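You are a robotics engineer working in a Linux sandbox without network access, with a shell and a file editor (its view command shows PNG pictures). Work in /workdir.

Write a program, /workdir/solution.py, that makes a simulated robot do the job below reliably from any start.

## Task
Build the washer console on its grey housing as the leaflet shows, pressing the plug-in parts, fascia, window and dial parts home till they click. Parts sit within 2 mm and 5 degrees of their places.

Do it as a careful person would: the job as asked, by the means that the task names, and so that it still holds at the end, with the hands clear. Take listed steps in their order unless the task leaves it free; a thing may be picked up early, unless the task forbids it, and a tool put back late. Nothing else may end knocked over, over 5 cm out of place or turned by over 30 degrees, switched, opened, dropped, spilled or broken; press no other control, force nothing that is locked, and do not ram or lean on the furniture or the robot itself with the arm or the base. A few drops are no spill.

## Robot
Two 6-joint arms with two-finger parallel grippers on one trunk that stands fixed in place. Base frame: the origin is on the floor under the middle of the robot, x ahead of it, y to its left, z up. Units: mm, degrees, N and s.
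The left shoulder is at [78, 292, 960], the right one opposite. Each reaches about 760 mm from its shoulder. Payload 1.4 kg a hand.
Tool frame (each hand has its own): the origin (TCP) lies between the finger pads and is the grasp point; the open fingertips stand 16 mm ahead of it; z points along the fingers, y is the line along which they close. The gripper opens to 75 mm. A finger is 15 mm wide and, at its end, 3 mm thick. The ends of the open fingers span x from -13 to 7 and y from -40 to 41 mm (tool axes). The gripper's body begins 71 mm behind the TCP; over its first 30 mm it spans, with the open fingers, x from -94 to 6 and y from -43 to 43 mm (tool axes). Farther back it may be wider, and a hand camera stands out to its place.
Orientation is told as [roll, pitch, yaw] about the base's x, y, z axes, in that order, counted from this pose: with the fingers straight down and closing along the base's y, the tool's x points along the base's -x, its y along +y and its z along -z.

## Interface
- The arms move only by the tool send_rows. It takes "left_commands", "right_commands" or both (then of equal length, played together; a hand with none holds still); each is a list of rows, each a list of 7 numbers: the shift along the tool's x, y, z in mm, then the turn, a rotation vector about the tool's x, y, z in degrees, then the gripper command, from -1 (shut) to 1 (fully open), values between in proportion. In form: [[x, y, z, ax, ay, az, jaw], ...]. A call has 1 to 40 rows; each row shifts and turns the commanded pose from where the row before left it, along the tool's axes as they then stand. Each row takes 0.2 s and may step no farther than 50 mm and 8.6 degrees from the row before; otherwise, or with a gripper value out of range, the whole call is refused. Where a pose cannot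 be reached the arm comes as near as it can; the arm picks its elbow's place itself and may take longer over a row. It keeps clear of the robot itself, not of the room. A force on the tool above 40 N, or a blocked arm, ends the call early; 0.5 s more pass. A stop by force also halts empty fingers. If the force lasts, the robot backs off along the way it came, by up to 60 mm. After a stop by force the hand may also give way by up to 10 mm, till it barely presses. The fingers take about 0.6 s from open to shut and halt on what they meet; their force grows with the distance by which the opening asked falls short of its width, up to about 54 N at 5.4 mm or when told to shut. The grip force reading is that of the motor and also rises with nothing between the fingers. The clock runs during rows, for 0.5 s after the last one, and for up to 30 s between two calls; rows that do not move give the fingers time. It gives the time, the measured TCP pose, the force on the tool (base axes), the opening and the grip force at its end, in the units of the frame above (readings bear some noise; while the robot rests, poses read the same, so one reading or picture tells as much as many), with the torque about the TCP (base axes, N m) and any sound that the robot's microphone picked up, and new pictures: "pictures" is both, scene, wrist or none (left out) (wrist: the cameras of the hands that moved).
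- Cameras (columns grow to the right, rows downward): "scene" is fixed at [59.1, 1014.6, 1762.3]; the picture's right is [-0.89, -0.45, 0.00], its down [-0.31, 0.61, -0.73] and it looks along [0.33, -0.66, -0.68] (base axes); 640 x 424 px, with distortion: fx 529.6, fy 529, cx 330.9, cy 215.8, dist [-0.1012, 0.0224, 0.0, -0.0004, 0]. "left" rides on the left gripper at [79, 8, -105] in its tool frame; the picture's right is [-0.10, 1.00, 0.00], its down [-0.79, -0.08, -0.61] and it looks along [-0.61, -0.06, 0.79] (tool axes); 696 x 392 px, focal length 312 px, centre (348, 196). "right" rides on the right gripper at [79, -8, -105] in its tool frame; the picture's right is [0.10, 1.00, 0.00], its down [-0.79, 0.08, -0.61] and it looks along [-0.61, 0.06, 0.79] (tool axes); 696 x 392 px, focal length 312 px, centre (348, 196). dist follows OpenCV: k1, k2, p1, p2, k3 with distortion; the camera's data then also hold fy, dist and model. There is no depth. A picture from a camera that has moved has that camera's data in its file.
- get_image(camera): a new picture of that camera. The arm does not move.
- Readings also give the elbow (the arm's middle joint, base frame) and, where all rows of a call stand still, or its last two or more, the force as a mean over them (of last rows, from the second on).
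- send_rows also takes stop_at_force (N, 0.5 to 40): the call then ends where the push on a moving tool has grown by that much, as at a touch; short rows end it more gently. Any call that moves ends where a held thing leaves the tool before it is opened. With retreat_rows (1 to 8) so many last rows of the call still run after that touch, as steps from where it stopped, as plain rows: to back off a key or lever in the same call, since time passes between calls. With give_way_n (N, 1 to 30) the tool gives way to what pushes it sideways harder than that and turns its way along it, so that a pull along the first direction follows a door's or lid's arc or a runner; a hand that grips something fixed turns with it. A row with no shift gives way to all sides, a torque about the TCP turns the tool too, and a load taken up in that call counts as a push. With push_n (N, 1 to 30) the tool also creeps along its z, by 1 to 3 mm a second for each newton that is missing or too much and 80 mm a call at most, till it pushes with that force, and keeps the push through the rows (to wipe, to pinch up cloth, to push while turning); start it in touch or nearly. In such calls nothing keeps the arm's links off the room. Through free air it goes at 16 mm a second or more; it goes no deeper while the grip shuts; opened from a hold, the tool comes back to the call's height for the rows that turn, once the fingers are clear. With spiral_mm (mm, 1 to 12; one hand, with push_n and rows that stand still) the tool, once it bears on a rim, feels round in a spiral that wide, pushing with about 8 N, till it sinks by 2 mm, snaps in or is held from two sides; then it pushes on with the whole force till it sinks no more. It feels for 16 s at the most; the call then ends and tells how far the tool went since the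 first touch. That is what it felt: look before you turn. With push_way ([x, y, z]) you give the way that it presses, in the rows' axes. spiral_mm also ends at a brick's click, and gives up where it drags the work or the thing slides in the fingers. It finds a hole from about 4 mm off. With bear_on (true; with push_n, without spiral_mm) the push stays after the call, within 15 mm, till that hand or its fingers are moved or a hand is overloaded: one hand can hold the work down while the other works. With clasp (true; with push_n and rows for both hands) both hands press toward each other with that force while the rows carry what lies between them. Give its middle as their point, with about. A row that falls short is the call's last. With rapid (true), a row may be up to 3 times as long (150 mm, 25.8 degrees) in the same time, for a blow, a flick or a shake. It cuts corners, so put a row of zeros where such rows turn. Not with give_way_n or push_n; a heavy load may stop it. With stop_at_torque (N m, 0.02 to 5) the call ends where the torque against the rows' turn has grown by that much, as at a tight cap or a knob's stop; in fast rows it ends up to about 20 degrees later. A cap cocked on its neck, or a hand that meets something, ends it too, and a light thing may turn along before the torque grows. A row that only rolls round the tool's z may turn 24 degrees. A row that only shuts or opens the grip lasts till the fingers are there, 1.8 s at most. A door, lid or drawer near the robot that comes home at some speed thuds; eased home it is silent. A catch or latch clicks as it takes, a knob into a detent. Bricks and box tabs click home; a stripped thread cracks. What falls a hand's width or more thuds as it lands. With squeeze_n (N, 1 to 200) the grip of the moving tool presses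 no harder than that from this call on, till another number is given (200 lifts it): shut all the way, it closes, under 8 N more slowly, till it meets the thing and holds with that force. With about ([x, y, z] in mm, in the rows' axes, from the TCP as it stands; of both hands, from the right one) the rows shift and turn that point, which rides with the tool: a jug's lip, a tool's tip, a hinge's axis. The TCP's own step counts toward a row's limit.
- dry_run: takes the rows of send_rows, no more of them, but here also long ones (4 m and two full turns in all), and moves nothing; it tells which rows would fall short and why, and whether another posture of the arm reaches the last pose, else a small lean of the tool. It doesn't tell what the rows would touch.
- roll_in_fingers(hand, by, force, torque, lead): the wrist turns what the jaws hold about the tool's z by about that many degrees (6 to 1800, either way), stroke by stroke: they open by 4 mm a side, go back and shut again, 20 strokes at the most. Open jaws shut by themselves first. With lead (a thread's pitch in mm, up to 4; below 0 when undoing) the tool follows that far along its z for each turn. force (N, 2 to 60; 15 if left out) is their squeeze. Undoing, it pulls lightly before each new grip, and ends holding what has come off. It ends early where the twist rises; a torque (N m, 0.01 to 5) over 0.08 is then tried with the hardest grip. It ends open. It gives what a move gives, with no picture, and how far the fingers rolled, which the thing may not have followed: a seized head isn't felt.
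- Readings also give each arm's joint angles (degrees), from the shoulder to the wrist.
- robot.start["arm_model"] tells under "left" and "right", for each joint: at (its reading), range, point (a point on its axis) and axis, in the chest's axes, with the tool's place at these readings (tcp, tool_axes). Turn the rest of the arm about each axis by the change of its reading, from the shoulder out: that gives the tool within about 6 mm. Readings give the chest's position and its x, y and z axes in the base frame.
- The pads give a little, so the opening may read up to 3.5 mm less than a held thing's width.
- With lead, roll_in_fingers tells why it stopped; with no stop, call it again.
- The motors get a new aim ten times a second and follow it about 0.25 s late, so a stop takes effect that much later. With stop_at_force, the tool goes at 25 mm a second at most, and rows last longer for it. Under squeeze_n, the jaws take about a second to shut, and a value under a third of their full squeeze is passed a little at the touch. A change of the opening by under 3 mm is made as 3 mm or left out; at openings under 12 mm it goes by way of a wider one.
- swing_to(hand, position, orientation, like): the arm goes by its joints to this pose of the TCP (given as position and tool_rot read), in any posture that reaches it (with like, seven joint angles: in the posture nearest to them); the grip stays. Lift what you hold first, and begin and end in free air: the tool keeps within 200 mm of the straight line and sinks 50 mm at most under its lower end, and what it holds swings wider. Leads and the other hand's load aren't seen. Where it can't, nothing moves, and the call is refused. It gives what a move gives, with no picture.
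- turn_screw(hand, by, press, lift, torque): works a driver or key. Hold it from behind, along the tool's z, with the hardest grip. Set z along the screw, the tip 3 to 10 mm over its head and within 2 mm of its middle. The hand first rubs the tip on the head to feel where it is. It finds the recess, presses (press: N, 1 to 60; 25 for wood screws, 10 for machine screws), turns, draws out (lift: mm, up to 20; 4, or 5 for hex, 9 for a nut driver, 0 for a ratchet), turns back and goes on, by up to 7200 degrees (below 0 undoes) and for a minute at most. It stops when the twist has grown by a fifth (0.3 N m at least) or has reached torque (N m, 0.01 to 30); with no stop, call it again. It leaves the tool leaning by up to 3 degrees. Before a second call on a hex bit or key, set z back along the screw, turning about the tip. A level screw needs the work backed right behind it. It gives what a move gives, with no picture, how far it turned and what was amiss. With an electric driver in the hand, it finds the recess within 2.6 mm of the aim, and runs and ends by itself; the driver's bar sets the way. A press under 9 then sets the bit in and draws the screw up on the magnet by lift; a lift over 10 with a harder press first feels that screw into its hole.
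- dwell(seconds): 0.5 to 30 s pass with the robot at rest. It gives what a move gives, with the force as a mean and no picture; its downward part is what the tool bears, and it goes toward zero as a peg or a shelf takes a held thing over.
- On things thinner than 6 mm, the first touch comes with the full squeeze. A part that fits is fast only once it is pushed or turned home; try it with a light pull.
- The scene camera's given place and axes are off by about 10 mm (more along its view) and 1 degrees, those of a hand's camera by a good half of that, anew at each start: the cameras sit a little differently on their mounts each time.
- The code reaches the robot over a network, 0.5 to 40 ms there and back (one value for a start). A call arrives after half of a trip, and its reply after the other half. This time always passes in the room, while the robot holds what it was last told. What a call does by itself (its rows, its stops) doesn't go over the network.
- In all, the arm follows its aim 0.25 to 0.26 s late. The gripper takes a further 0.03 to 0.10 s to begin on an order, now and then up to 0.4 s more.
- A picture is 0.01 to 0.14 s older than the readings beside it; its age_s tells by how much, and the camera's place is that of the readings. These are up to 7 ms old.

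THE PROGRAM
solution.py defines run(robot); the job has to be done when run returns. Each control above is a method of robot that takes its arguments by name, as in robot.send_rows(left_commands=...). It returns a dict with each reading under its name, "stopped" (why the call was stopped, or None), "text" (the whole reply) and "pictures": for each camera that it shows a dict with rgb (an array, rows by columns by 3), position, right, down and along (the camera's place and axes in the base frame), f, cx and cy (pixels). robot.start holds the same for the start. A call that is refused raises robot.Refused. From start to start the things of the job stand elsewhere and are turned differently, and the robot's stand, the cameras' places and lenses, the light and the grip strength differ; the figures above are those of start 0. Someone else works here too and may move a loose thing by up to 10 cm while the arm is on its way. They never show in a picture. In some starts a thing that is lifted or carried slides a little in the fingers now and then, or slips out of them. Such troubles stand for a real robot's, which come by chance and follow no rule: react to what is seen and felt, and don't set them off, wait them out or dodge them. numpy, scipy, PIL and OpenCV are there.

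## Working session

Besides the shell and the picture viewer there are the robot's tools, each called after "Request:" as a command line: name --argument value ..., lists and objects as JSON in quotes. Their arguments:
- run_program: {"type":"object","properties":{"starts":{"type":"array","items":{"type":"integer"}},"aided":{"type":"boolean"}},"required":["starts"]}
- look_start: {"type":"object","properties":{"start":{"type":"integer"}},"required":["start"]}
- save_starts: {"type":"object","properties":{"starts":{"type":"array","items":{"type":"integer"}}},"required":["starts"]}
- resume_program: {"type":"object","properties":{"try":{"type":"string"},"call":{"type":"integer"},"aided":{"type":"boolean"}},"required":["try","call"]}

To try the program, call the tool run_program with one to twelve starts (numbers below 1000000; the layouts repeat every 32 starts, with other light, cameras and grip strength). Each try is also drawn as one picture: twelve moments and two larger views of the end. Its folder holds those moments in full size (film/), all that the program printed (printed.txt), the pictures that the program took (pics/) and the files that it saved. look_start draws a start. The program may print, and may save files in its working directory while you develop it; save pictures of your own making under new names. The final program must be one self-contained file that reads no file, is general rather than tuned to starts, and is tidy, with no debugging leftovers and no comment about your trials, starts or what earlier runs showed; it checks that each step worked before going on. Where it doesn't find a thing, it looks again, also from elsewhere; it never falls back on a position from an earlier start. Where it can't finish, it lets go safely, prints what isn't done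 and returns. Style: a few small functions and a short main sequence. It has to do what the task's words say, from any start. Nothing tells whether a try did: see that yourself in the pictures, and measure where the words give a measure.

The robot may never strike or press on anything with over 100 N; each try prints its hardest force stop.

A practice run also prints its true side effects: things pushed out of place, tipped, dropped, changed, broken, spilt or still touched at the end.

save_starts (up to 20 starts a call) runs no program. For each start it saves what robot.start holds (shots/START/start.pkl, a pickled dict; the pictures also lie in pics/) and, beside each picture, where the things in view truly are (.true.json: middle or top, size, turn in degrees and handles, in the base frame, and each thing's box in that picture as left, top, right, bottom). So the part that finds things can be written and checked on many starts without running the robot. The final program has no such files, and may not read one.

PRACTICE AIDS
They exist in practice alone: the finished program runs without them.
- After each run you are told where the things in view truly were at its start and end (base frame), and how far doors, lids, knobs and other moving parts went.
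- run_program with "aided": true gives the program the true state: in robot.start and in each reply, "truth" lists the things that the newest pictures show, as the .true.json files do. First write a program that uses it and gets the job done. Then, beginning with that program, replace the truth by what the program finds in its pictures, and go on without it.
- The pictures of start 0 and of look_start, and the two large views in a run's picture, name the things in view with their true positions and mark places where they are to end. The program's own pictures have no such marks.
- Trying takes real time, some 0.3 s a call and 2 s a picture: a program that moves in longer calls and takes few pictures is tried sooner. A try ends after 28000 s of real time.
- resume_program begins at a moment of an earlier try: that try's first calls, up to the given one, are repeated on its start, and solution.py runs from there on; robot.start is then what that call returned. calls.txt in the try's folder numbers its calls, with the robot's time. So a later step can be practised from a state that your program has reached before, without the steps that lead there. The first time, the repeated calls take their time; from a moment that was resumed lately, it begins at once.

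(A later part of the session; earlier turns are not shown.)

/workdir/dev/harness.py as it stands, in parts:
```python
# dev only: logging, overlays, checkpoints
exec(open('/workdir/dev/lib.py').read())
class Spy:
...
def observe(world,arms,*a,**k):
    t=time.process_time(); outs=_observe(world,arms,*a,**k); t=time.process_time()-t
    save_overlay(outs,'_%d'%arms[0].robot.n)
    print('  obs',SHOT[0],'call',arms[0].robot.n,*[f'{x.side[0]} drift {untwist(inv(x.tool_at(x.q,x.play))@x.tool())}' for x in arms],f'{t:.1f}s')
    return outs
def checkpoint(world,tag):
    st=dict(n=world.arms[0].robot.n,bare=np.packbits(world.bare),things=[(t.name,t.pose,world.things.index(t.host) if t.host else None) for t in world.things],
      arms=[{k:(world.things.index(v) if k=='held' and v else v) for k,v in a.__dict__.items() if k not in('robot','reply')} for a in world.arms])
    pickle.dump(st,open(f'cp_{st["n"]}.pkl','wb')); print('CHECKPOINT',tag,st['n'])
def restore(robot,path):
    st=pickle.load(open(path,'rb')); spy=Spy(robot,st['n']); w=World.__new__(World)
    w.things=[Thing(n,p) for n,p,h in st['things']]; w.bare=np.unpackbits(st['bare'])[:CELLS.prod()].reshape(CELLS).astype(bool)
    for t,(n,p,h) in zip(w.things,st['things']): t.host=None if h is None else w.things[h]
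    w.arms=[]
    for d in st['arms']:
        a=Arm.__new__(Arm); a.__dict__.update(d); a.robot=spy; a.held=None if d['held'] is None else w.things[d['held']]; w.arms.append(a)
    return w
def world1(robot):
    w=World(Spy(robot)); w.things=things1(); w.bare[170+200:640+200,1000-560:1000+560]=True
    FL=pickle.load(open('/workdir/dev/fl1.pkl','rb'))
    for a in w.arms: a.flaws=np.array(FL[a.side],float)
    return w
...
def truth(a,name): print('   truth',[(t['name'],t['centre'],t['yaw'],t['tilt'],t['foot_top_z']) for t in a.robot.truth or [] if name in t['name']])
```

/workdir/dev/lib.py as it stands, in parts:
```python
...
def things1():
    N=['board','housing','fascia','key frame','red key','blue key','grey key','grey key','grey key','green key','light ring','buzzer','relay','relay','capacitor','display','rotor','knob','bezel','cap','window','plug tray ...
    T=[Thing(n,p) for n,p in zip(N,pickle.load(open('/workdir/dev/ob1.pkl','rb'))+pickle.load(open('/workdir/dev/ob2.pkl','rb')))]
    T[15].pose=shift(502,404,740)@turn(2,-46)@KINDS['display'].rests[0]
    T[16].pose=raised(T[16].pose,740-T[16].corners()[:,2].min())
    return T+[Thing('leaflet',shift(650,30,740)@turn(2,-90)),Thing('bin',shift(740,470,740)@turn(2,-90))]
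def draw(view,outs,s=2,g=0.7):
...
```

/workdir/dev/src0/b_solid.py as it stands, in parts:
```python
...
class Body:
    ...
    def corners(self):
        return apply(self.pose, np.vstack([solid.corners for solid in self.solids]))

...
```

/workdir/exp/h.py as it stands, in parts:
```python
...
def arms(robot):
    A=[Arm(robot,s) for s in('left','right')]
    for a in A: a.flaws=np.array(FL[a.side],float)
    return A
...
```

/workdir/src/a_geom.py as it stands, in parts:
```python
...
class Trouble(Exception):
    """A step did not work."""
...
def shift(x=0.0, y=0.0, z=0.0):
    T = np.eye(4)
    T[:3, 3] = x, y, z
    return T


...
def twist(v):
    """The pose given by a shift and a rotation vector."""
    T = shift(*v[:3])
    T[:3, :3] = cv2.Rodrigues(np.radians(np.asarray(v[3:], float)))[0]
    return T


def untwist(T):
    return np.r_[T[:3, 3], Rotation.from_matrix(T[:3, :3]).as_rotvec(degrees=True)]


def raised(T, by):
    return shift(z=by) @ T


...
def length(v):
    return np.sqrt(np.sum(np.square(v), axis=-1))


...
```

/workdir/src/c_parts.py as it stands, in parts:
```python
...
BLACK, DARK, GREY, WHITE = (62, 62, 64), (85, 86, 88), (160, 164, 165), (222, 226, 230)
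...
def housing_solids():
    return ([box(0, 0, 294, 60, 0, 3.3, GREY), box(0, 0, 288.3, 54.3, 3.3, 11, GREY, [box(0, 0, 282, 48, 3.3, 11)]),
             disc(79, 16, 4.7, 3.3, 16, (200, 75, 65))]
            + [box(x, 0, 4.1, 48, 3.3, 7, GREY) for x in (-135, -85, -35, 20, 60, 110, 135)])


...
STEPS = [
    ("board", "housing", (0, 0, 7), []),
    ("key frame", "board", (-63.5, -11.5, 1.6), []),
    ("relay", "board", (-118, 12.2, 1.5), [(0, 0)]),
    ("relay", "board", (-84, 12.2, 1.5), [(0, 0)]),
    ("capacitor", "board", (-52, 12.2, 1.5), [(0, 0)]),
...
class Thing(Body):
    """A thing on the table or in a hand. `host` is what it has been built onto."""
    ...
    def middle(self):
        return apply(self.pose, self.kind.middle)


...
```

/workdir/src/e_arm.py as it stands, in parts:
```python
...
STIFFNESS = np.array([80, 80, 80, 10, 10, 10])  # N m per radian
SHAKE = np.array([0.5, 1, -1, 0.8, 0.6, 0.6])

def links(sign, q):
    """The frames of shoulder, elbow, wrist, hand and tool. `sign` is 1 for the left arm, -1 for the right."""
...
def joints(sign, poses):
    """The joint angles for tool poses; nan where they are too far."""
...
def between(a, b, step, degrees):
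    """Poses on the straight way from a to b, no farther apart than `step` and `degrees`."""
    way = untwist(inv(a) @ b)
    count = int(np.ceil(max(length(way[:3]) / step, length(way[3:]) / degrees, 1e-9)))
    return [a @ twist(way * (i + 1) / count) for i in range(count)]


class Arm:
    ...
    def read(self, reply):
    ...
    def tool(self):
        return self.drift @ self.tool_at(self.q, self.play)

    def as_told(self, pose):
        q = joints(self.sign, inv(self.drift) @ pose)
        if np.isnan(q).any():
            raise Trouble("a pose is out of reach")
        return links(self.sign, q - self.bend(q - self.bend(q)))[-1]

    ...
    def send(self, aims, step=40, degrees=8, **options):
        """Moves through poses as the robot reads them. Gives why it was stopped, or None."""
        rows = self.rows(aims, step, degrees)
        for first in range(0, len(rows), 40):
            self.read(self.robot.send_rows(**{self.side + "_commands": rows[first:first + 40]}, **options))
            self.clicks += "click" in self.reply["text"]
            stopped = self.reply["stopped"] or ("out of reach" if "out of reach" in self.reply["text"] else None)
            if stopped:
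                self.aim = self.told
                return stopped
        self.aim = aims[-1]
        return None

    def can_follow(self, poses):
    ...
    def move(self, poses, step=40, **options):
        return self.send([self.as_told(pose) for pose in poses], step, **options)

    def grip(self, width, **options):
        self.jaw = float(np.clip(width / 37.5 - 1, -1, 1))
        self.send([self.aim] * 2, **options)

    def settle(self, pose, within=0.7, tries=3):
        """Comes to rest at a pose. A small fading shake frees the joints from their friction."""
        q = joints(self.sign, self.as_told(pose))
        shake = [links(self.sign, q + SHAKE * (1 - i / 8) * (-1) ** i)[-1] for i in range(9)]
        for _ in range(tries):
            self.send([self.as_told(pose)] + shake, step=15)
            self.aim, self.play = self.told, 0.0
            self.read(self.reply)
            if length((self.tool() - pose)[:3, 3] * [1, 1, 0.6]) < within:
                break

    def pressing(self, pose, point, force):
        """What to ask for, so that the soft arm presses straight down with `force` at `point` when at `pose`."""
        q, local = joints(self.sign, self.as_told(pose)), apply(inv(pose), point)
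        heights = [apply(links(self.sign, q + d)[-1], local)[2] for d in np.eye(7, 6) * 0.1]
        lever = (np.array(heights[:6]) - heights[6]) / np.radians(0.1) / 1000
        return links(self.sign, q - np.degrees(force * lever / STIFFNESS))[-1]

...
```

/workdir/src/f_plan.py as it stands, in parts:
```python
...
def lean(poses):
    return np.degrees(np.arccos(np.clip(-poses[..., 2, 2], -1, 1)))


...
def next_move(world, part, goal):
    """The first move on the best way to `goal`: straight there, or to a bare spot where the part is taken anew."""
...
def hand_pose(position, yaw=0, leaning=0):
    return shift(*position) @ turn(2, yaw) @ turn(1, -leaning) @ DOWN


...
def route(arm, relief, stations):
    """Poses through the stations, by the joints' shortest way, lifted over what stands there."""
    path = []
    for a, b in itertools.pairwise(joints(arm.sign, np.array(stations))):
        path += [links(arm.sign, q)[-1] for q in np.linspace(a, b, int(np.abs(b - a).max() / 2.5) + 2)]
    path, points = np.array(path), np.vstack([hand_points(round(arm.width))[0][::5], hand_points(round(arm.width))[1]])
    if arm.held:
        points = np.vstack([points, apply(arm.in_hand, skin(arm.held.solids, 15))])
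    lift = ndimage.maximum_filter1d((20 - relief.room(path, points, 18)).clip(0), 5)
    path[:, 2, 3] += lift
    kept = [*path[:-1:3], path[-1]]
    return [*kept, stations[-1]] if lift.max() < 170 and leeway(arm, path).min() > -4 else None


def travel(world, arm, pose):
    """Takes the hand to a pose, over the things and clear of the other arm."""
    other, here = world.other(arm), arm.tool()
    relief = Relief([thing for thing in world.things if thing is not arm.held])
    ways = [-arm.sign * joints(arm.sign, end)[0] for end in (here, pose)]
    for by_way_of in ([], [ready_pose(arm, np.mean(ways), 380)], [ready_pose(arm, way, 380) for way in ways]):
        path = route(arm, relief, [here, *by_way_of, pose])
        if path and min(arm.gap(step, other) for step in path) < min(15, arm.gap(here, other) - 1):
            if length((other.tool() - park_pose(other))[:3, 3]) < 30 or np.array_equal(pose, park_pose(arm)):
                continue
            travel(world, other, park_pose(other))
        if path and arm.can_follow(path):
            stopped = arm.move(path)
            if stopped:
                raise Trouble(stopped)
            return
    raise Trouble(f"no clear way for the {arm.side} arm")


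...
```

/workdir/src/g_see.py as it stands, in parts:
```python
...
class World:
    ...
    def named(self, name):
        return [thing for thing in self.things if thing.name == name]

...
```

```bash
cd /workdir; cat runs/017_start1/printed.txt | awk '{sub(/^cmd \[ ?/,""); print}' | sed -E 's/^([-0-9. ]{4,5})[^g]*got/\1 got/'
```

```text
0.15  got [ 0.07  0.01 -0.04  0.03 -0.   -0.03] gap [ 0.08  0.14 -0.11  0.12  0.15  0.18]
0.3   got [ 0.21 -0.01 -0.07  0.09  0.02  0.11] gap [ 0.09  0.31 -0.23  0.21  0.28  0.19]
0.45  got [ 0.14  0.13 -0.16  0.4   0.    0.08] gap [ 0.31  0.32 -0.29  0.05  0.45  0.37]
0.6   got [ 0.52  0.68 -0.95  0.84  0.5   0.26] gap [ 0.08 -0.08  0.35 -0.24  0.1   0.34]
0.75  got [ 0.5   0.53 -0.77  0.67  0.47  0.24] gap [0.25 0.22 0.02 0.08 0.28 0.51]
0.9   got [ 0.62  0.56 -0.79  0.68  0.49  0.35] gap [ 0.28  0.34 -0.11  0.22  0.41  0.55]
1.05  got [ 0.63  0.62 -0.86  0.68  0.49  0.36] gap [ 0.42  0.43 -0.19  0.37  0.56  0.69]
1.2   got [ 0.76  0.72 -0.77  1.    0.87  1.02] gap [ 0.44  0.48 -0.43  0.2   0.33  0.18]
1.35  got [ 1.01  0.8  -0.81  0.97  0.88  1.08] gap [ 0.34  0.55 -0.54  0.38  0.47  0.27]
1.5   got [ 1.41  1.03 -0.97  1.05  1.29  1.28] gap [ 0.09  0.47 -0.53  0.45  0.21  0.22]
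1.35  got [ 1.32  1.04 -1.03  1.1   1.28  1.2 ] gap [ 0.03  0.31 -0.32  0.25  0.07  0.15]
1.2   got [ 1.22  1.14 -1.23  1.06  1.25  1.18] gap [-0.02  0.06  0.03  0.14 -0.05  0.02]
1.05  got [ 1.16  1.11 -1.2   1.06  1.25  1.12] gap [-0.11 -0.06  0.15 -0.01 -0.2  -0.07]
0.9   got [ 0.88  1.1  -0.98  1.04  0.83  0.96] gap [ 0.02 -0.2   0.08 -0.14  0.07 -0.06]
0.75  got [ 0.92  1.03 -0.9   0.95  0.89  0.99] gap [-0.17 -0.28  0.15 -0.2  -0.14 -0.24]
0.6   got [ 0.81  1.   -0.92  0.77  0.91  0.87] gap [-0.21 -0.4   0.32 -0.17 -0.31 -0.27]
0.45  got [ 0.38  0.72 -0.28  0.27  0.35  0.63] gap [ 0.07 -0.27 -0.17  0.18  0.1  -0.18]
0.3   got [ 0.42  0.76 -0.25  0.26  0.44  0.67] gap [-0.12 -0.46 -0.05  0.04 -0.14 -0.37]
0.15  got [ 0.36  0.78 -0.73  0.58  0.41  0.6 ] gap [-0.21 -0.63  0.58 -0.43 -0.26 -0.45]
0.  0 got [ 0.12  0.38 -0.19  0.01  0.11  0.04] gap [-0.12 -0.38  0.19 -0.01 -0.11 -0.04]
-0.15 got [ 0.01  0.52 -0.37  0.2  -0.02 -0.06] gap [-0.16 -0.67  0.52 -0.35 -0.13 -0.09]
-0.3  got [-0.04  0.51 -0.36  0.22 -0.01 -0.01] gap [-0.26 -0.81  0.66 -0.52 -0.29 -0.29]
-0.45 got [-0.47 -0.07  0.56 -0.7  -0.51 -0.27] gap [ 0.02 -0.38 -0.11  0.25  0.06 -0.18]
-0.6  got [-0.48 -0.07  0.5  -0.65 -0.51 -0.28] gap [-0.12 -0.53  0.1   0.05 -0.09 -0.32]
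-0.75 got [-0.6  -0.05  0.47 -0.58 -0.45 -0.4 ] gap [-0.15 -0.7   0.28 -0.17 -0.3  -0.35]
-0.9  got [-0.76 -0.08  0.49 -0.59 -0.47 -0.56] gap [-0.14 -0.82  0.41 -0.31 -0.43 -0.34]
-1.05 got [-0.93 -0.67  1.06 -1.03 -0.86 -1.06] gap [-0.12 -0.38 -0.01 -0.02 -0.19  0.01]
-1.2  got [-1.08 -0.72  0.8  -0.99 -1.08 -1.22] gap [-0.12 -0.48  0.4  -0.21 -0.12  0.02]
-1.35 got [-1.04 -0.67  0.83 -1.   -0.99 -1.18] gap [-0.31 -0.68  0.52 -0.35 -0.36 -0.17]
-1.5  got [-1.44 -0.95  1.22 -1.31 -1.49 -1.38] gap [-0.06 -0.55  0.28 -0.19 -0.01 -0.12]
-1.35 got [-1.44 -0.93  1.35 -1.32 -1.46 -1.37] gap [ 0.09 -0.42  0.   -0.03  0.11  0.02]
-1.2  got [-1.4  -0.91  1.37 -1.35 -1.46 -1.33] gap [ 0.2  -0.29 -0.17  0.15  0.26  0.13]
-1.05 got [-1.14 -0.95  1.15 -1.04 -0.99 -1.18] gap [ 0.09 -0.1  -0.1  -0.01 -0.06  0.13]
-0.9  got [-1.09 -0.88  1.02 -0.98 -0.98 -1.13] gap [ 0.19 -0.02 -0.12  0.08  0.08  0.23]
-0.75 got [-0.96 -0.88  1.23 -1.19 -0.96 -1.  ] gap [ 0.21  0.13 -0.48  0.44  0.21  0.25]
-0.6  got [-0.93 -0.91  1.3  -1.28 -1.05 -1.08] gap [ 0.33  0.31 -0.7   0.68  0.45  0.48]
-0.45 got [-0.51 -0.54  0.31 -0.38 -0.6  -0.84] gap [ 0.06  0.09  0.14 -0.07  0.15  0.39]
-0.3  got [-0.44 -0.52  0.28 -0.36 -0.59 -0.77] gap [0.14 0.22 0.02 0.06 0.29 0.47]
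-0.15 got [-0.36 -0.54  0.7  -0.75 -0.57 -0.7 ] gap [ 0.21  0.39 -0.55  0.6   0.42  0.55]
0.  0 got [-0.14 -0.31  0.28 -0.26 -0.08 -0.17] gap [ 0.14  0.31 -0.28  0.26  0.08  0.17]
steps
1.  1 got [ 0.8   0.89 -1.08  1.05  0.73  0.57] gap [ 0.2   0.11  0.08 -0.05  0.27  0.43]
-1. - got [-1.   -0.8   1.4  -1.26 -1.06 -0.93] gap [ 0.   -0.2  -0.4   0.26  0.06 -0.07]
2.  2 got [ 1.84  1.25 -1.47  1.71  1.64  1.94] gap [ 0.16  0.75 -0.53  0.29  0.36  0.06]
-2. - got [-1.81 -1.51  1.75 -1.69 -1.82 -1.97] gap [-0.19 -0.49  0.25 -0.31 -0.18 -0.03]
0.7   got [ 0.68  0.59 -1.16  1.02  0.68  0.71] gap [ 0.02  0.11  0.46 -0.32  0.02 -0.01]
-0.7  got [-0.5  -0.16  0.55 -0.52 -0.43 -0.8 ] gap [-0.2  -0.54  0.15 -0.18 -0.27  0.1 ]
1.2   got [ 1.05  0.75 -1.07  0.82  0.94  0.97] gap [ 0.15  0.45 -0.13  0.38  0.26  0.23]
-1.2  got [-0.98 -0.32  0.59 -0.7  -1.25 -1.07] gap [-0.22 -0.88  0.61 -0.5   0.05 -0.13]
4.  4 got [ 4.16  3.82 -3.94  3.7   3.8   3.97] gap [-0.16  0.18 -0.06  0.3   0.2   0.03]
3.  3 got [ 3.27  3.63 -3.28  3.04  3.29  3.16] gap [-0.27 -0.63  0.28 -0.04 -0.29 -0.16]
2.  2 got [ 2.06  2.56 -2.18  2.01  2.    2.15] gap [-0.06 -0.56  0.18 -0.01  0.   -0.15]
1.  1 got [ 1.05  1.69 -1.37  1.08  1.16  1.05] gap [-0.05 -0.69  0.37 -0.08 -0.16 -0.05]
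0.  0 got [-0.01  0.41  0.13 -0.28  0.02 -0.18] gap [ 0.01 -0.41 -0.13  0.28 -0.02  0.18]
slow ramps
2 gap [ 0.33  0.69 -0.65  0.56  0.5   0.53]
2.  2 got [ 1.67  1.3  -1.36  1.45  1.5   1.47] gap [ 0.33  0.7  -0.64  0.55  0.5   0.53]
-2 gap [ 0.07 -0.34  0.03 -0.14  0.04  0.23]
-2. - got [-2.08 -1.65  1.95 -1.85 -2.02 -2.14] gap [ 0.08 -0.35  0.05 -0.15  0.02  0.14]
0 gap [ 0.29  0.41 -0.39  0.3   0.52  0.7 ]
0.  0 got [-0.29 -0.41  0.39 -0.3  -0.52 -0.7 ] gap [ 0.29  0.41 -0.39  0.3   0.52  0.7 ]
```

```bash
cd /workdir; cat > exp/cur.py <<'E'
def shaken(arm,poses,amp):
    out=[]
    for i,(p,a) in enumerate(zip(poses,amp)):
        out.append(links(arm.sign,joints(arm.sign,arm.as_told(p))+SHAKE*a*(-1)**i)[-1])
    return out
def run(robot):
    w=restore(robot,'/workdir/runs/016_start1/cp_20.pkl'); part=w.named('board')[0]; host=w.named('housing')[0]; goal=lambda: host.pose@shift(0,0,7); arm=w.arms[0]
    at=lambda h,dx=0,dy=0: shift(dx,dy,h)@goal()@inv(arm.in_hand)
    # free air: how true is a shaken descent
    for amp in(0.4,0.6,0.8,1.0):
      for rep in range(3):
        arm.settle(at(32),tries=1); n=12
        arm.send(shaken(arm,[at(h) for h in np.linspace(32,20,n)],[amp]*(n-1)+[0]),step=30); say(arm,f'amp {amp}',at(20))
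    for amp in(0.5,0.8):
      for rep in range(3):
        arm.settle(at(15)); observe(w,[arm]); print(rel(part,goal())); n=18
        arm.send(shaken(arm,[at(h) for h in np.linspace(15,-2,n)],[amp]*(n-1)+[0]),step=30); say(arm,f'amp {amp}',at(0)); observe(w,[arm]); print('   =>',rel(part,goal())); truth(arm,'board'); truth(arm,'housing')
        arm.send(shaken(arm,[at(h) for h in np.linspace(0,18,10)],[.5]*9+[0]),step=30)
E
```

```text
(no output)
```

Request:
resume_program --try "016_start1" --call 20 --aided true

```text
start 1: the program ran to its end; ended at 180 s after 64 calls; force stops 0; side effects: wb board is still touched; picture: runs/018_start1/film.png
truly, at the start (base frame, mm): console housing middle [410.0, 0.0, 749.0], turned -90.0 degrees; circuit board middle [315.0, 0.0, 763.0], turned -90.0 degrees; key frame middle [540.0, 266.0, 746.0], turned -105.0 degrees; red push key middle [243.0, -179.0, 755.0], turned 113.0 degrees; blue push key middle [218.0, -269.0, 755.0], turned -95.0 degrees; grey push key middle [586.0, 17.0, 755.0], turned -54.0 degrees; grey push key middle [207.0, 159.0, 755.0], turned 65.0 degrees; grey push key middle [255.0, 19.0, 755.0], turned -30.0 degrees; green push key middle [359.0, -21.0, 755.0], turned 96.0 degrees; light ring middle [534.0, -303.0, 751.0], turned 24.0 degrees; console fascia middle [490.0, -14.0, 756.0], turned -89.0 degrees; relay middle [611.0, 236.0, 747.0], turned -3.0 degrees; relay middle [321.0, 203.0, 747.0], turned -22.0 degrees; film capacitor middle [207.0, 57.0, 745.0], turned 56.0 degrees; buzzer middle [588.0, 78.0, 748.0], turned -117.0 degrees; time display middle [502.0, 404.0, 746.0], turned -48.0 degrees
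truly, at the end (base frame, mm): console housing middle [410.0, 1.0, 749.0], turned -90.0 degrees; circuit board middle [410.0, 1.0, 775.0], turned -90.0 degrees; key frame middle [540.0, 266.0, 746.0], turned -105.0 degrees; red push key middle [243.0, -179.0, 755.0], turned 113.0 degrees; blue push key middle [218.0, -269.0, 755.0], turned -95.0 degrees; grey push key middle [586.0, 17.0, 755.0], turned -54.0 degrees; grey push key middle [255.0, 19.0, 755.0], turned -30.0 degrees; green push key middle [359.0, -21.0, 755.0], turned 96.0 degrees; light ring middle [534.0, -303.0, 751.0], turned 24.0 degrees; console fascia middle [490.0, -14.0, 756.0], turned -89.0 degrees; relay middle [611.0, 236.0, 747.0], turned -3.0 degrees; relay middle [321.0, 203.0, 747.0], turned -22.0 degrees; film capacitor middle [207.0, 57.0, 745.0], turned 56.0 degrees; buzzer middle [588.0, 78.0, 748.0], turned -117.0 degrees; time display middle [502.0, 404.0, 746.0], turned -48.0 degrees; selector rotor middle [247.0, -125.0, 750.0], turned -87.0 degrees
bs 2 call 50 l drift [-0.1   0.16  0.65 -0.16 -0.07 -0.  ] 0.3s
   => [-0.38  0.56  0.96 -0.38  0.04 -0.09]
   truth [('circuit board', [410.0, 0.0, 759.0], -90.0, 0, [748.0, 770.0])]
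   truth [('console housing', [410.0, 0.0, 749.0], -90.0, 0, [740.0, 758.0])]
  obs 3 call 55 l drift [ 0.23 -0.36  0.85 -0.13 -0.09  0.09] 0.3s
[ 0.38 -0.84 12.78  0.05  0.25 -0.11]
amp 0.5 56 [-0.21 -1.24  1.23] [-0.05 -0.33 -0.05] F [-0.2  1.2 -1.5] w 21.6
  obs 4 call 57 l drift [-0.33  0.23  0.58 -0.12 -0.02  0.02] 0.3s
   => [ 0.07  0.42  1.56  0.11 -0.07  0.07]
   truth [('circuit board', [410.0, 0.0, 760.0], -90.0, 0, [749.0, 771.0])]
   truth [('console housing', [410.0, 0.0, 749.0], -90.0, 0, [740.0, 758.0])]
  obs 5 call 62 l drift [ 0.19 -0.24  0.45 -0.09 -0.05  0.11] 0.3s
[ 0.88  0.71 17.57  0.52 -0.28 -0.19]
amp 0.5 63 [-0.13 -0.15  0.81] [-0.09 -0.34 -0.13] F [ 0.7 -0.5  1.1] w 21.6
  obs 6 call 64 l drift [-0.19  0.12  0.49 -0.14 -0.06  0.09] 0.3s
   => [-0.25  0.54  0.75 -0.12  0.04 -0.1 ]
   truth [('circuit board', [410.0, 1.0, 759.0], -90.0, 0, [748.0, 770.0])]
   truth [('console housing', [410.0, 0.0, 749.0], -90.0, 0, [740.0, 758.0])]
  obs 7 call 69 l drift [ 0.49 -0.73  0.77 -0.08 -0.06  0.1 ] 0.4s
[ 1.3  -0.89 12.22  0.17  0.1  -0.04]
amp 0.8 70 [-0.85 -2.4   1.09] [-0.19 -0.06 -0.13] F [-0.4  0.4 -0.8] w 21.6
  obs 8 call 71 l drift [-0.67  0.72  0.66 -0.11 -0.06 -0.04] 0.3s
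   => [ 0.06  0.45  1.44 -0.04 -0.26  0.04]
   truth [('circuit board', [410.0, 1.0, 760.0], -90.0, 0, [748.0, 772.0])]
   truth [('console housing', [410.0, 1.0, 749.0], -90.0, 0, [740.0, 758.0])]
  obs 9 call 74 l drift [ 0.19 -0.46  0.82 -0.15 -0.09  0.1 ] 0.3s
[ 1.56 -1.26 15.1   0.37  0.04 -0.27]
amp 0.8 75 [ 0.1  -0.88  0.72] [-0.15 -0.06 -0.14] F [-0.5  0.  -0.3] w 21.6
  obs 10 call 76 l drift [-0.19  0.1   0.68 -0.26 -0.14  0.03] 0.3s
   => [ 0.15  0.47  0.93  0.06 -0.07 -0.04]
   truth [('circuit board', [410.0, 1.0, 759.0], -90.0, 0, [748.0, 771.0])]
   truth [('console housing', [409.0, 1.0, 749.0], -90.0, 0, [740.0, 758.0])]
  obs 11 call 81 l drift [ 0.1  -0.42  1.03 -0.15 -0.13  0.09] 0.3s
[ 1.17 -0.6  14.36 -0.05 -0.05  0.01]
amp 0.8 82 [ 0.47 -0.98  0.74] [-0.06 -0.25 -0.04] F [ 2.1 -2.1 -0.3] w 21.6
  obs 12 call 83 l drift [-0.25  0.09  0.76 -0.14  0.    0.08] 0.3s
   => [ 0.07  0.74  1.06 -0.19 -0.08 -0.  ]
   truth [('circuit board', [410.0, 1.0, 759.0], -90.0, 0, [748.0, 770.0])]
   truth [('console housing', [410.0, 1.0, 749.0], -90.0, 0, [740.0, 758.0])]
```

```bash
cd /workdir; cat runs/018*/printed.txt | head -40
```

```text
amp 0.4 22 [-0.2  -0.3   3.19] [-0.43 -0.3   0.1 ] F [-0.6 -0.9 -0.6] w 21.6
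amp 0.4 24 [0.79 0.19 0.52] [0.07 0.08 0.1 ] F [-1.3  0.9 -0.4] w 21.6
amp 0.4 26 [-0.23 -0.09  3.22] [-0.03 -0.01 -0.19] F [-0.2  0.2 -0.7] w 21.6
amp 0.6 28 [ 0.28 -1.18  1.4 ] [-0.13 -0.   -0.23] F [ 0.4  0.1 -0.6] w 21.6
amp 0.6 30 [-0.15  0.29  0.31] [-0.03  0.09 -0.06] F [ 1.8 -1.9 -1.2] w 21.6
amp 0.6 32 [1.42 0.47 0.02] [-0.04 -0.31  0.  ] F [ 0.1 -0.8 -1.6] w 21.6
amp 0.8 34 [ 1.7  -0.77  2.9 ] [-0.14 -0.3  -0.06] F [ 0.8 -0.8 -0.1] w 21.6
amp 0.8 36 [-0.9   0.3   0.62] [ 0.07  0.28 -0.07] F [ 0.2 -0.5 -0.6] w 21.6
amp 0.8 38 [-0.64  0.53 -1.29] [-0.04  0.07  0.38] F [ 1.1 -1.3 -0.6] w 21.6
amp 1.0 40 [0.48 0.03 2.23] [ 0.16 -0.13  0.16] F [ 1.4 -1.8 -0.8] w 21.6
amp 1.0 42 [-0.28 -0.36  1.01] [-0.04 -0.02  0.1 ] F [ 1.5 -2.2 -0.9] w 21.6
amp 1.0 44 [ 0.21  1.01 -0.86] [0.26 0.07 0.15] F [ 1.9 -1.5 -0.3] w 21.6
  obs 1 call 48 l drift [ 0.59 -0.51  0.63 -0.13 -0.07  0.09] 0.3s
[ 0.81  0.39 15.19  0.14  0.12 -0.07]
amp 0.5 49 [-0.42 -0.52  0.88] [ 0.02 -0.03 -0.23] F [ 0.3  0.1 -0.2] w 21.6
  obs 2 call 50 l drift [-0.1   0.16  0.65 -0.16 -0.07 -0.  ] 0.3s
   => [-0.38  0.56  0.96 -0.38  0.04 -0.09]
   truth [('circuit board', [410.0, 0.0, 759.0], -90.0, 0, [748.0, 770.0])]
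   truth [('console housing', [410.0, 0.0, 749.0], -90.0, 0, [740.0, 758.0])]
  obs 3 call 55 l drift [ 0.23 -0.36  0.85 -0.13 -0.09  0.09] 0.3s
[ 0.38 -0.84 12.78  0.05  0.25 -0.11]
amp 0.5 56 [-0.21 -1.24  1.23] [-0.05 -0.33 -0.05] F [-0.2  1.2 -1.5] w 21.6
  obs 4 call 57 l drift [-0.33  0.23  0.58 -0.12 -0.02  0.02] 0.3s
   => [ 0.07  0.42  1.56  0.11 -0.07  0.07]
   truth [('circuit board', [410.0, 0.0, 760.0], -90.0, 0, [749.0, 771.0])]
   truth [('console housing', [410.0, 0.0, 749.0], -90.0, 0, [740.0, 758.0])]
  obs 5 call 62 l drift [ 0.19 -0.24  0.45 -0.09 -0.05  0.11] 0.3s
[ 0.88  0.71 17.57  0.52 -0.28 -0.19]
amp 0.5 63 [-0.13 -0.15  0.81] [-0.09 -0.34 -0.13] F [ 0.7 -0.5  1.1] w 21.6
  obs 6 call 64 l drift [-0.19  0.12  0.49 -0.14 -0.06  0.09] 0.3s
   => [-0.25  0.54  0.75 -0.12  0.04 -0.1 ]
   truth [('circuit board', [410.0, 1.0, 759.0], -90.0, 0, [748.0, 770.0])]
   truth [('console housing', [410.0, 0.0, 749.0], -90.0, 0, [740.0, 758.0])]
  obs 7 call 69 l drift [ 0.49 -0.73  0.77 -0.08 -0.06  0.1 ] 0.4s
[ 1.3  -0.89 12.22  0.17  0.1  -0.04]
amp 0.8 70 [-0.85 -2.4   1.09] [-0.19 -0.06 -0.13] F [-0.4  0.4 -0.8] w 21.6
  obs 8 call 71 l drift [-0.67  0.72  0.66 -0.11 -0.06 -0.04] 0.3s
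   => [ 0.06  0.45  1.44 -0.04 -0.26  0.04]
   truth [('circuit board', [410.0, 1.0, 760.0], -90.0, 0, [748.0, 772.0])]
   truth [('console housing', [410.0, 1.0, 749.0], -90.0, 0, [740.0, 758.0])]
```

```bash
cd /workdir; cat > exp/cur.py <<'E'
def run(robot):
    w=world1(robot); arm=w.arms[0]; rng=np.random.default_rng(0)
    P={}
    lin=lambda a,b,n: np.r_[np.linspace(a,b,n)*(-1)**np.arange(n),0]
    P['old']=(SHAKE,lin(1,1/8,8))
    P['long']=(SHAKE,lin(1,.1,16))
    P['big']=(SHAKE*1.5,lin(1,.1,14))
    P['mid']=(SHAKE,lin(.8,.3,12))
    P['same']=(np.array([.5,1,1,-.8,.6,.6]),lin(1,.1,12))
    P['wr']=(np.array([.6,1,-1,1.2,1.2,1.2]),lin(1,.15,12))
    P['sh']=(np.array([.5,1.2,-.6,.7,.7,.7]),lin(1,.15,12))
    P['slow']=(SHAKE,np.repeat(lin(1,.2,7),2)[:-1])
    for T in (hand_pose((420,20,830),0,10),hand_pose((520,-80,830),-30,-20)):
        travel(w,arm,T); arm.settle(T); q0=joints(1,arm.aim); T0=arm.aim
        for k,(S,prof) in P.items():
            E=[];Q=[]
            for rep in range(7):
                arm.send([links(1,q0+rng.normal(0,1.2,6))[-1]]*2+[T0]+[links(1,q0+S*a)[-1] for a in prof]); E.append((arm.told-T0)[:3,3]); Q.append(arm.q-q0)
            print(f'{k:5}','mean',np.mean(E,0),'sd',np.std(E,0),'q sd',np.std(Q,0))
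E
```

```text
(no output)
```

Request:
run_program --starts '[1]' --aided true

```text
start 1: the program crashed; ended at 226 s after 61 calls; force stops 0; side effects: none; picture: runs/019_start1/film.png
truly, at the start (base frame, mm): console housing middle [410.0, 0.0, 749.0], turned -90.0 degrees; circuit board middle [315.0, 0.0, 763.0], turned -90.0 degrees; key frame middle [540.0, 266.0, 746.0], turned -105.0 degrees; red push key middle [243.0, -179.0, 755.0], turned 113.0 degrees; blue push key middle [218.0, -269.0, 755.0], turned -95.0 degrees; grey push key middle [586.0, 17.0, 755.0], turned -54.0 degrees; grey push key middle [207.0, 159.0, 755.0], turned 65.0 degrees; grey push key middle [255.0, 19.0, 755.0], turned -30.0 degrees; green push key middle [359.0, -21.0, 755.0], turned 96.0 degrees; light ring middle [534.0, -303.0, 751.0], turned 24.0 degrees; console fascia middle [490.0, -14.0, 756.0], turned -89.0 degrees; relay middle [611.0, 236.0, 747.0], turned -3.0 degrees; relay middle [321.0, 203.0, 747.0], turned -22.0 degrees; film capacitor middle [207.0, 57.0, 745.0], turned 56.0 degrees; buzzer middle [588.0, 78.0, 748.0], turned -117.0 degrees; time display middle [502.0, 404.0, 746.0], turned -48.0 degrees
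truly, at the end (base frame, mm): console housing middle [410.0, 0.0, 749.0], turned -90.0 degrees; circuit board middle [315.0, 0.0, 763.0], turned -90.0 degrees; key frame middle [540.0, 266.0, 746.0], turned -105.0 degrees; red push key middle [243.0, -179.0, 755.0], turned 113.0 degrees; blue push key middle [218.0, -269.0, 755.0], turned -95.0 degrees; grey push key middle [586.0, 17.0, 755.0], turned -54.0 degrees; grey push key middle [255.0, 19.0, 755.0], turned -30.0 degrees; green push key middle [359.0, -21.0, 755.0], turned 96.0 degrees; light ring middle [534.0, -303.0, 751.0], turned 24.0 degrees; console fascia middle [490.0, -14.0, 756.0], turned -89.0 degrees; relay middle [611.0, 236.0, 747.0], turned -3.0 degrees; relay middle [321.0, 203.0, 747.0], turned -22.0 degrees; film capacitor middle [207.0, 57.0, 745.0], turned 56.0 degrees; buzzer middle [588.0, 78.0, 748.0], turned -117.0 degrees; time display middle [502.0, 404.0, 746.0], turned -48.0 degrees; selector rotor middle [250.0, -122.0, 750.0], turned -40.0 degrees
old   mean [-0.71  0.67  1.7 ] sd [0.7  0.56 0.99] q sd [0.03 0.03 0.22 0.1  0.1  0.07]
long  mean [0.03 1.54 1.97] sd [0.44 0.24 0.91] q sd [0.04 0.1  0.14 0.12 0.08 0.12]
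big   mean [0.03 2.59 1.21] sd [0.56 0.28 0.97] q sd [0.05 0.16 0.26 0.19 0.04 0.09]
mid   mean [0.1  2.96 1.94] sd [0.51 0.42 0.88] q sd [0.05 0.14 0.27 0.21 0.05 0.1 ]
same  mean [0.23 3.24 1.6 ] sd [0.37 0.42 0.84] q sd [0.06 0.13 0.28 0.25 0.11 0.07]
wr    mean [0.66 3.23 0.69] sd [0.22 0.35 0.77] q sd [0.06 0.1  0.17 0.15 0.08 0.04]
sh    mean [0.64 3.66 0.5 ] sd [0.35 0.7  1.02] q sd [0.07 0.1  0.35 0.26 0.08 0.08]
slow  mean [0.29 3.87 0.79] sd [0.35 0.36 0.79] q sd [0.04 0.15 0.31 0.28 0.11 0.11]
Traceback (most recent call last):
  File "<string>", line 14, in run
  File "/workdir/src/f_plan.py", line 167, in travel
    path = route(arm, relief, [here, *by_way_of, pose])
  File "/workdir/src/f_plan.py", line 151, in route
    path += [links(arm.sign, q)[-1] for q in np.linspace(a, b, int(np.abs(b - a).max() / 2.5) + 2)]
                                                               ~~~^^^^^^^^^^^^^^^^^^^^^^^^^^^
ValueError: cannot convert float NaN to integer
```

```bash
cd /workdir; python3 - <<'E'
p='src/e_arm.py'; s=open(p).read()
s=s.replace("SHAKE = np.array([0.5, 1, -1, 0.8, 0.6, 0.6])","SHAKE = np.array([0.6, 1, -1, 1.2, 1.2, 1.2])")
a=s.index("    def settle(self"); b=s.index("    def pressing(")
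s=s[:a]+'''    def shake(self, poses, sizes):
        """Moves through the poses with a small shake, which frees the joints from their friction."""
        angles = joints(self.sign, np.array([self.as_told(pose) for pose in poses]))
        shaken = [links(self.sign, q + SHAKE * size * (-1) ** i)[-1] for i, (q, size) in enumerate(zip(angles, sizes))]
        self.play = 0.0
        return self.send(shaken, step=30)

    def ease(self, pose, size=0.8, last=0.1):
        """Goes straight to a pose near by, with a fading shake."""
        way = between(self.tool(), pose, 2, 1) + [pose] * 6
        return self.shake(way, [*np.linspace(size, last, len(way) - 1), 0])

    def settle(self, pose, within=0.8, size=0.9, tries=3):
        """Comes to rest at a pose in free air, and learns how far from its aim the arm rests there."""
        for _ in range(tries):
            self.ease(pose, size)
            self.aim = self.aim @ twist(0.7 * untwist(inv(self.aim) @ self.told))
            if length((self.tool() - pose)[:3, 3] * [1, 1, 0.6]) < within:
                break

'''+s[b:]
s=s.replace('''            stopped = self.reply["stopped"] or ("out of reach" if "out of reach" in self.reply["text"] else None)
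            if stopped:
                self.aim = self.told
                return stopped
        self.aim = aims[-1]
        return None
''','''            if self.reply["stopped"] or "out of reach" in self.reply["text"]:
                self.aim = self.told
                raise Trouble(self.reply["stopped"] or "a pose is out of reach")
        self.aim = aims[-1]
''').replace('''"""Moves through poses as the robot reads them. Gives why it was stopped, or None."""''','''"""Moves through poses as the robot reads them."""''')
s=s.replace("        return self.send([self.as_told(pose) for pose in poses], step, **options)","        self.send([self.as_told(pose) for pose in poses], step, **options)")
s=s.replace("""        self.play = 0.0
        return self.send(shaken, step=30)""","""        self.send(shaken, step=30)
        self.play = 0.0
        self.read(self.reply)""").replace("        return self.shake(way,","        self.shake(way,")
open(p,'w').write(s)
p='src/f_plan.py'; s=open(p).read()
s=s.replace('''    path = []
    for a, b in itertools.pairwise(joints(arm.sign, np.array(stations))):
''','''    path, angles = [], joints(arm.sign, np.array(stations))
    if np.isnan(angles).any():
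        return None
    for a, b in itertools.pairwise(angles):
''')
s=s.replace('''            stopped = arm.move(path)
            if stopped:
                raise Trouble(stopped)
            return
''','''            arm.move(path)
            return
''')
s=s.replace('''    other, here = world.other(arm), arm.tool()
''','''    if length((arm.tool() - pose)[:3, 3]) > 80:
        arm.drift = np.eye(4)
    other, here = world.other(arm), arm.tool()
''')
open(p,'w').write(s)
p='src/c_parts.py'; s=open(p).read()
s=s.replace("3.3, 7, GREY)","3.3, 8, GREY)").replace('("board", "housing", (0, 0, 7), [])','("board", "housing", (0, 0, 8), [])')
s=s.replace('''Thing('leaflet',shift(650''','''Thing('leaflet',shift(670''')
open(p,'w').write(s)
p='dev/lib.py'; s=open(p).read()
s=s.replace('''Thing('leaflet',shift(650''','''Thing('leaflet',shift(690''')
open(p,'w').write(s)
E
cat > src/h_work.py <<'E'


# ---------------------------------------------------------------- handling the parts

SQUEEZE = 30


def take(world, part, move):
    """Grips a part and lifts it."""
    arm, part.pose = move.arm, move.pick
    arm.grip(move.width + 9)
    travel(world, arm, raised(part.pose @ move.grasp, 30))
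    observe(world, [arm])
    arm.settle(raised(part.pose @ move.grasp, 14), within=1.5)
    observe(world, [arm])
    arm.settle(part.pose @ move.grasp, size=0.5)
    arm.grip(0, squeeze_n=SQUEEZE)
    if not -4 < arm.width - move.width < 2:
        raise Trouble(f"the {part.name} is not in the fingers")
    arm.held, arm.in_hand = part, inv(arm.tool()) @ part.pose
    arm.in_hand[1, 3] -= (arm.in_hand @ move.grasp)[1, 3]
    arm.move([raised(arm.tool(), 35)], step=12)
    observe(world, [arm])


def carry(world, arm, pose):
    travel(world, arm, pose @ inv(arm.in_hand))


def let_go(world, arm, gap):
    """Opens the fingers by `gap` and lifts them clear."""
    arm.held = None
    arm.grip(arm.width + gap)
    arm.ease(raised(arm.tool(), 10), 0.4)
    arm.move([raised(arm.tool(), 22)], step=12)


def set_down(world, arm, pose):
    """Stands the held part on the table."""
    carry(world, arm, raised(pose, 25))
    observe(world, [arm])
    arm.settle(raised(pose, 8) @ inv(arm.in_hand), within=1.5)
    observe(world, [arm])
    arm.ease(raised(pose, -1.5) @ inv(arm.in_hand), 0.6)
    part = arm.held
    part.pose = raised(part.pose, TABLE - part.corners()[:, 2].min())
    let_go(world, arm, 9)
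    observe(world, [arm])
E
cat > exp/cur.py <<'E'
def lower(w,arm,goal,h0,h1,size=.5):
    n=int(h0-h1)+3; arm.shake([raised(goal(),h)@inv(arm.in_hand) for h in np.r_[np.linspace(h0,h1,n-3),h1,h1,h1]],[size]*(n-3)+[size*.7,size*.4,0])
def bring(w,name,host,place):
    part=min([t for t in w.named(name) if not t.host],key=lambda t:length(t.middle()[:2])); host=w.named(host)[0]; goal0=lambda: host.pose@shift(*place)
    while True:
        m=next_move(w,part,goal0()); arm=m.arm; print('MOVE',name,arm.side,m.width,m.final,'leans',lean(m.pick@m.grasp).round(),lean(m.put@m.grasp).round(),m.put[:3,3])
        take(w,part,m); print('in hand',untwist(arm.in_hand@m.grasp),'w',arm.width)
        if m.final: break
        set_down(w,arm,m.put); print('stood',rel(part,m.put)); checkpoint(w,'stood')
    spin=inv(raised(goal0(),part.kind.loose))@m.put; goal=lambda: goal0()@spin
    carry(w,arm,raised(goal(),part.kind.entry+20)); observe(w,[arm])
    arm.settle(raised(goal(),part.kind.entry+5)@inv(arm.in_hand)); observe(w,[arm]); print('hover',rel(part,goal())); checkpoint(w,'hover '+name)
    return part,host,arm,goal
def run(robot):
    w=world1(robot)
    for name,host,place,pr in STEPS[:3]:
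        part,host,arm,goal=bring(w,name,host,place)
        lower(w,arm,goal,part.kind.entry+4,-2); observe(w,[arm]); print('   =>',rel(part,goal())); truth(arm,name); checkpoint(w,'in')
        if pr:
            for F in(3,6,10,15,20,25):
                T=goal()@inv(arm.in_hand); arm.send([arm.pressing(T,goal()[:3,3],F)],step=3); say(arm,f'F {F}',T); observe(w,[arm]); print('   =>',rel(part,goal())); truth(arm,name)
            arm.move([T],step=5)
        part.host=host; let_go(w,arm,5); observe(w,[arm]); print('   =>',rel(part,goal())); truth(arm,name); checkpoint(w,'done '+name)
E
```

```text
(no output)
```

Request:
run_program --starts '[1]' --aided true

```text
start 1: the program ran to its end; ended at 169 s after 104 calls; force stops 0; side effects: none; picture: runs/020_start1/film.png
truly, at the start (base frame, mm): console housing middle [410.0, 0.0, 749.0], turned -90.0 degrees; circuit board middle [315.0, 0.0, 763.0], turned -90.0 degrees; key frame middle [540.0, 266.0, 746.0], turned -105.0 degrees; red push key middle [243.0, -179.0, 755.0], turned 113.0 degrees; blue push key middle [218.0, -269.0, 755.0], turned -95.0 degrees; grey push key middle [586.0, 17.0, 755.0], turned -54.0 degrees; grey push key middle [207.0, 159.0, 755.0], turned 65.0 degrees; grey push key middle [255.0, 19.0, 755.0], turned -30.0 degrees; green push key middle [359.0, -21.0, 755.0], turned 96.0 degrees; light ring middle [534.0, -303.0, 751.0], turned 24.0 degrees; console fascia middle [490.0, -14.0, 756.0], turned -89.0 degrees; relay middle [611.0, 236.0, 747.0], turned -3.0 degrees; relay middle [321.0, 203.0, 747.0], turned -22.0 degrees; film capacitor middle [207.0, 57.0, 745.0], turned 56.0 degrees; buzzer middle [588.0, 78.0, 748.0], turned -117.0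 degrees; time display middle [502.0, 404.0, 746.0], turned -48.0 degrees
truly, at the end (base frame, mm): console housing middle [410.0, 0.0, 749.0], turned -90.0 degrees; circuit board middle [410.0, 0.0, 759.0], turned -90.0 degrees; key frame middle [399.0, 64.0, 756.0], turned 90.0 degrees; red push key middle [243.0, -179.0, 755.0], turned 113.0 degrees; blue push key middle [218.0, -269.0, 755.0], turned -95.0 degrees; grey push key middle [586.0, 17.0, 755.0], turned -54.0 degrees; grey push key middle [207.0, 159.0, 755.0], turned 65.0 degrees; grey push key middle [255.0, 19.0, 755.0], turned -30.0 degrees; green push key middle [359.0, -21.0, 755.0], turned 96.0 degrees; light ring middle [534.0, -303.0, 751.0], turned 24.0 degrees; console fascia middle [490.0, -14.0, 756.0], turned -89.0 degrees; relay middle [611.0, 236.0, 747.0], turned -3.0 degrees; relay middle [423.0, 118.0, 760.0], turned 90.0 degrees; film capacitor middle [207.0, 57.0, 745.0], turned 56.0 degrees; buzzer middle [588.0, 78.0, 748.0], turned -117.0 degrees; time display middle [502.0, 404.0, 746.0], turned -48.0 degrees
9.9   0.02  0.08  0.09]
CHECKPOINT hover relay 85
  obs 26 call 87 l drift [-0.13 -0.05 -0.5  -0.05  0.09 -0.07] 0.3s
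   => [ 0.68  0.49  5.44  0.06 -0.24  0.04]
   truth [('relay', [611.0, 236.0, 747.0], -3.0, 90, [740.0, 755.0]), ('relay', [423.0, 118.0, 766.0], 90.0, 3, [755.0, 776.0])]
CHECKPOINT in 87
F 3 88 [ 0.93 -0.11  4.55] [-0.04 -0.17  0.11] F [ 0.2 -0.3  5.3] w 18.3
  obs 27 call 89 l drift [ 0.21 -0.44 -0.76  0.05  0.14  0.  ] 0.3s
   => [ 0.74  0.32  4.87  0.   -0.19  0.01]
   truth [('relay', [611.0, 236.0, 747.0], -3.0, 90, [740.0, 755.0]), ('relay', [423.0, 118.0, 765.0], 90.0, 3, [755.0, 775.0])]
F 6 90 [ 0.35 -0.56  4.07] [-0.19 -0.   -0.01] F [ 1.9 -1.3  7.4] w 18.3
  obs 28 call 91 l drift [ 0.21 -0.53 -1.16  0.03  0.13 -0.05] 0.3s
   => [ 0.82  0.39  4.46  0.04 -0.2   0.05]
   truth [('relay', [611.0, 236.0, 747.0], -3.0, 90, [740.0, 755.0]), ('relay', [423.0, 118.0, 765.0], 90.0, 3, [754.0, 775.0])]
F 10 92 [ 0.41 -0.13  2.17] [-0.01 -0.16  0.16] F [ 0.3 -1.  10.8] w 18.3
  obs 29 call 93 l drift [ 0.32 -0.97 -1.68  0.12  0.13  0.03] 0.3s
   => [ 0.83  0.48  2.58  0.16 -0.08  0.06]
   truth [('relay', [611.0, 236.0, 747.0], -3.0, 90, [740.0, 755.0]), ('relay', [423.0, 118.0, 763.0], 90.0, 3, [753.0, 773.0])]
   # 94 send_rows {'heard': 'snap'}
F 15 94 [ 0.54 -0.18 -0.61] [ 0.12 -0.17 -0.05] F [-0.6  0.1 15.1] w 18.3
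  obs 30 call 95 l drift [ 0.49 -1.43 -2.08  0.25  0.13  0.08] 0.3s
   => [ 0.95  0.49 -0.38  0.18  0.02 -0.15]
   truth [('relay', [611.0, 236.0, 747.0], -3.0, 90, [740.0, 755.0]), ('relay', [423.0, 118.0, 760.0], 90.0, 3, [750.0, 770.0])]
F 20 96 [ 0.54 -0.11 -1.06] [ 0.32 -0.19 -0.19] F [-1.5  0.5 19.4] w 18.3
  obs 31 call 97 l drift [ 0.65 -2.18 -2.74  0.27 -0.    0.12] 0.3s
   => [ 1.07  0.65 -0.56  0.43  0.27 -0.23]
   truth [('relay', [611.0, 236.0, 747.0], -3.0, 90, [740.0, 755.0]), ('relay', [423.0, 118.0, 760.0], 90.0, 3, [750.0, 770.0])]
F 25 98 [ 0.58 -1.07 -1.55] [ 0.38 -0.33 -0.26] F [ 0.2 -0.5 25. ] w 18.3
  obs 32 call 99 l drift [ 0.72 -2.2  -3.63  0.29 -0.03  0.13] 0.4s
   => [ 1.07  0.7  -0.72  0.37  0.37 -0.27]
   truth [('relay', [611.0, 236.0, 747.0], -3.0, 90, [740.0, 755.0]), ('relay', [423.0, 118.0, 760.0], 90.0, 3, [750.0, 770.0])]
  obs 33 call 104 l drift [-1.   -2.02  0.89 -0.02 -0.23 -0.14] 0.4s
   => [ 2.9  -0.03  4.35  0.23 -0.82 -0.55]
   truth [('relay', [611.0, 236.0, 747.0], -3.0, 90, [740.0, 755.0]), ('relay', [423.0, 118.0, 760.0], 90.0, 2, [750.0, 770.0])]
CHECKPOINT done relay 104
```

```bash
cd /workdir; cat runs/020*/printed.txt | grep -v obs
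```

```text
MOVE board left 21.5 True leans 10.0 10.0 [410.07  -0.21 748.  ]
in hand [ 0.27 -0.04 -0.59 -0.01  0.06 -0.14] w 21.6
hover [ 2.89 -0.39 16.66  0.14 -0.07 -0.26]
CHECKPOINT hover board 17
   => [-0.06  0.53  0.25 -0.35  0.02  0.2 ]
   truth [('circuit board', [410.0, 0.0, 759.0], -90.0, 0, [748.0, 771.0])]
CHECKPOINT in 19
   => [-0.15  0.47  0.01 -0.34  0.05  0.18]
   truth [('circuit board', [410.0, 0.0, 759.0], -90.0, 0, [748.0, 770.0])]
CHECKPOINT done board 23
MOVE key frame left 22 True leans 0.0 0.0 [398.72  63.79 749.8 ]
in hand [-0.02 -0.02  2.17 -0.09 -0.11  0.08] w 21.6
hover [ 0.75  0.13 19.29 -0.07 -0.11 -0.14]
CHECKPOINT hover key frame 40
   => [ 0.15 -1.63 15.9  -0.85 -0.11  0.29]
   truth [('key frame', [401.0, 64.0, 772.0], 90.0, 0, [766.0, 778.0])]
CHECKPOINT in 42
   => [ 0.23 -1.75 15.83 -0.85 -0.1   0.29]
   truth [('key frame', [399.0, 64.0, 756.0], 90.0, 0, [750.0, 762.0])]
CHECKPOINT done key frame 46
MOVE relay left 19.0 False leans 35.0 55.0 [320. 150. 740.]
in hand [-2.49  0.05  3.84  0.84 -1.77  0.68] w 18.0
stood [-0.47 -0.61  0.02  0.38 -0.1  -0.02]
CHECKPOINT stood 70
MOVE relay left 19.0 True leans 0.0 0.0 [423.27 119.15 749.67]
in hand [ 0.81 -0.07  1.39  0.23 -2.07 -0.07] w 18.3
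hover [-0.53 -0.01  9.9   0.02  0.08  0.09]
CHECKPOINT hover relay 85
   => [ 0.68  0.49  5.44  0.06 -0.24  0.04]
   truth [('relay', [611.0, 236.0, 747.0], -3.0, 90, [740.0, 755.0]), ('relay', [423.0, 118.0, 766.0], 90.0, 3, [755.0, 776.0])]
CHECKPOINT in 87
F 3 88 [ 0.93 -0.11  4.55] [-0.04 -0.17  0.11] F [ 0.2 -0.3  5.3] w 18.3
   => [ 0.74  0.32  4.87  0.   -0.19  0.01]
   truth [('relay', [611.0, 236.0, 747.0], -3.0, 90, [740.0, 755.0]), ('relay', [423.0, 118.0, 765.0], 90.0, 3, [755.0, 775.0])]
F 6 90 [ 0.35 -0.56  4.07] [-0.19 -0.   -0.01] F [ 1.9 -1.3  7.4] w 18.3
   => [ 0.82  0.39  4.46  0.04 -0.2   0.05]
   truth [('relay', [611.0, 236.0, 747.0], -3.0, 90, [740.0, 755.0]), ('relay', [423.0, 118.0, 765.0], 90.0, 3, [754.0, 775.0])]
F 10 92 [ 0.41 -0.13  2.17] [-0.01 -0.16  0.16] F [ 0.3 -1.  10.8] w 18.3
   => [ 0.83  0.48  2.58  0.16 -0.08  0.06]
   truth [('relay', [611.0, 236.0, 747.0], -3.0, 90, [740.0, 755.0]), ('relay', [423.0, 118.0, 763.0], 90.0, 3, [753.0, 773.0])]
   # 94 send_rows {'heard': 'snap'}
F 15 94 [ 0.54 -0.18 -0.61] [ 0.12 -0.17 -0.05] F [-0.6  0.1 15.1] w 18.3
   => [ 0.95  0.49 -0.38  0.18  0.02 -0.15]
   truth [('relay', [611.0, 236.0, 747.0], -3.0, 90, [740.0, 755.0]), ('relay', [423.0, 118.0, 760.0], 90.0, 3, [750.0, 770.0])]
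F 20 96 [ 0.54 -0.11 -1.06] [ 0.32 -0.19 -0.19] F [-1.5  0.5 19.4] w 18.3
   => [ 1.07  0.65 -0.56  0.43  0.27 -0.23]
   truth [('relay', [611.0, 236.0, 747.0], -3.0, 90, [740.0, 755.0]), ('relay', [423.0, 118.0, 760.0], 90.0, 3, [750.0, 770.0])]
F 25 98 [ 0.58 -1.07 -1.55] [ 0.38 -0.33 -0.26] F [ 0.2 -0.5 25. ] w 18.3
   => [ 1.07  0.7  -0.72  0.37  0.37 -0.27]
   truth [('relay', [611.0, 236.0, 747.0], -3.0, 90, [740.0, 755.0]), ('relay', [423.0, 118.0, 760.0], 90.0, 3, [750.0, 770.0])]
   => [ 2.9  -0.03  4.35  0.23 -0.82 -0.55]
   truth [('relay', [611.0, 236.0, 747.0], -3.0, 90, [740.0, 755.0]), ('relay', [423.0, 118.0, 760.0], 90.0, 2, [750.0, 770.0])]
CHECKPOINT done relay 104
```

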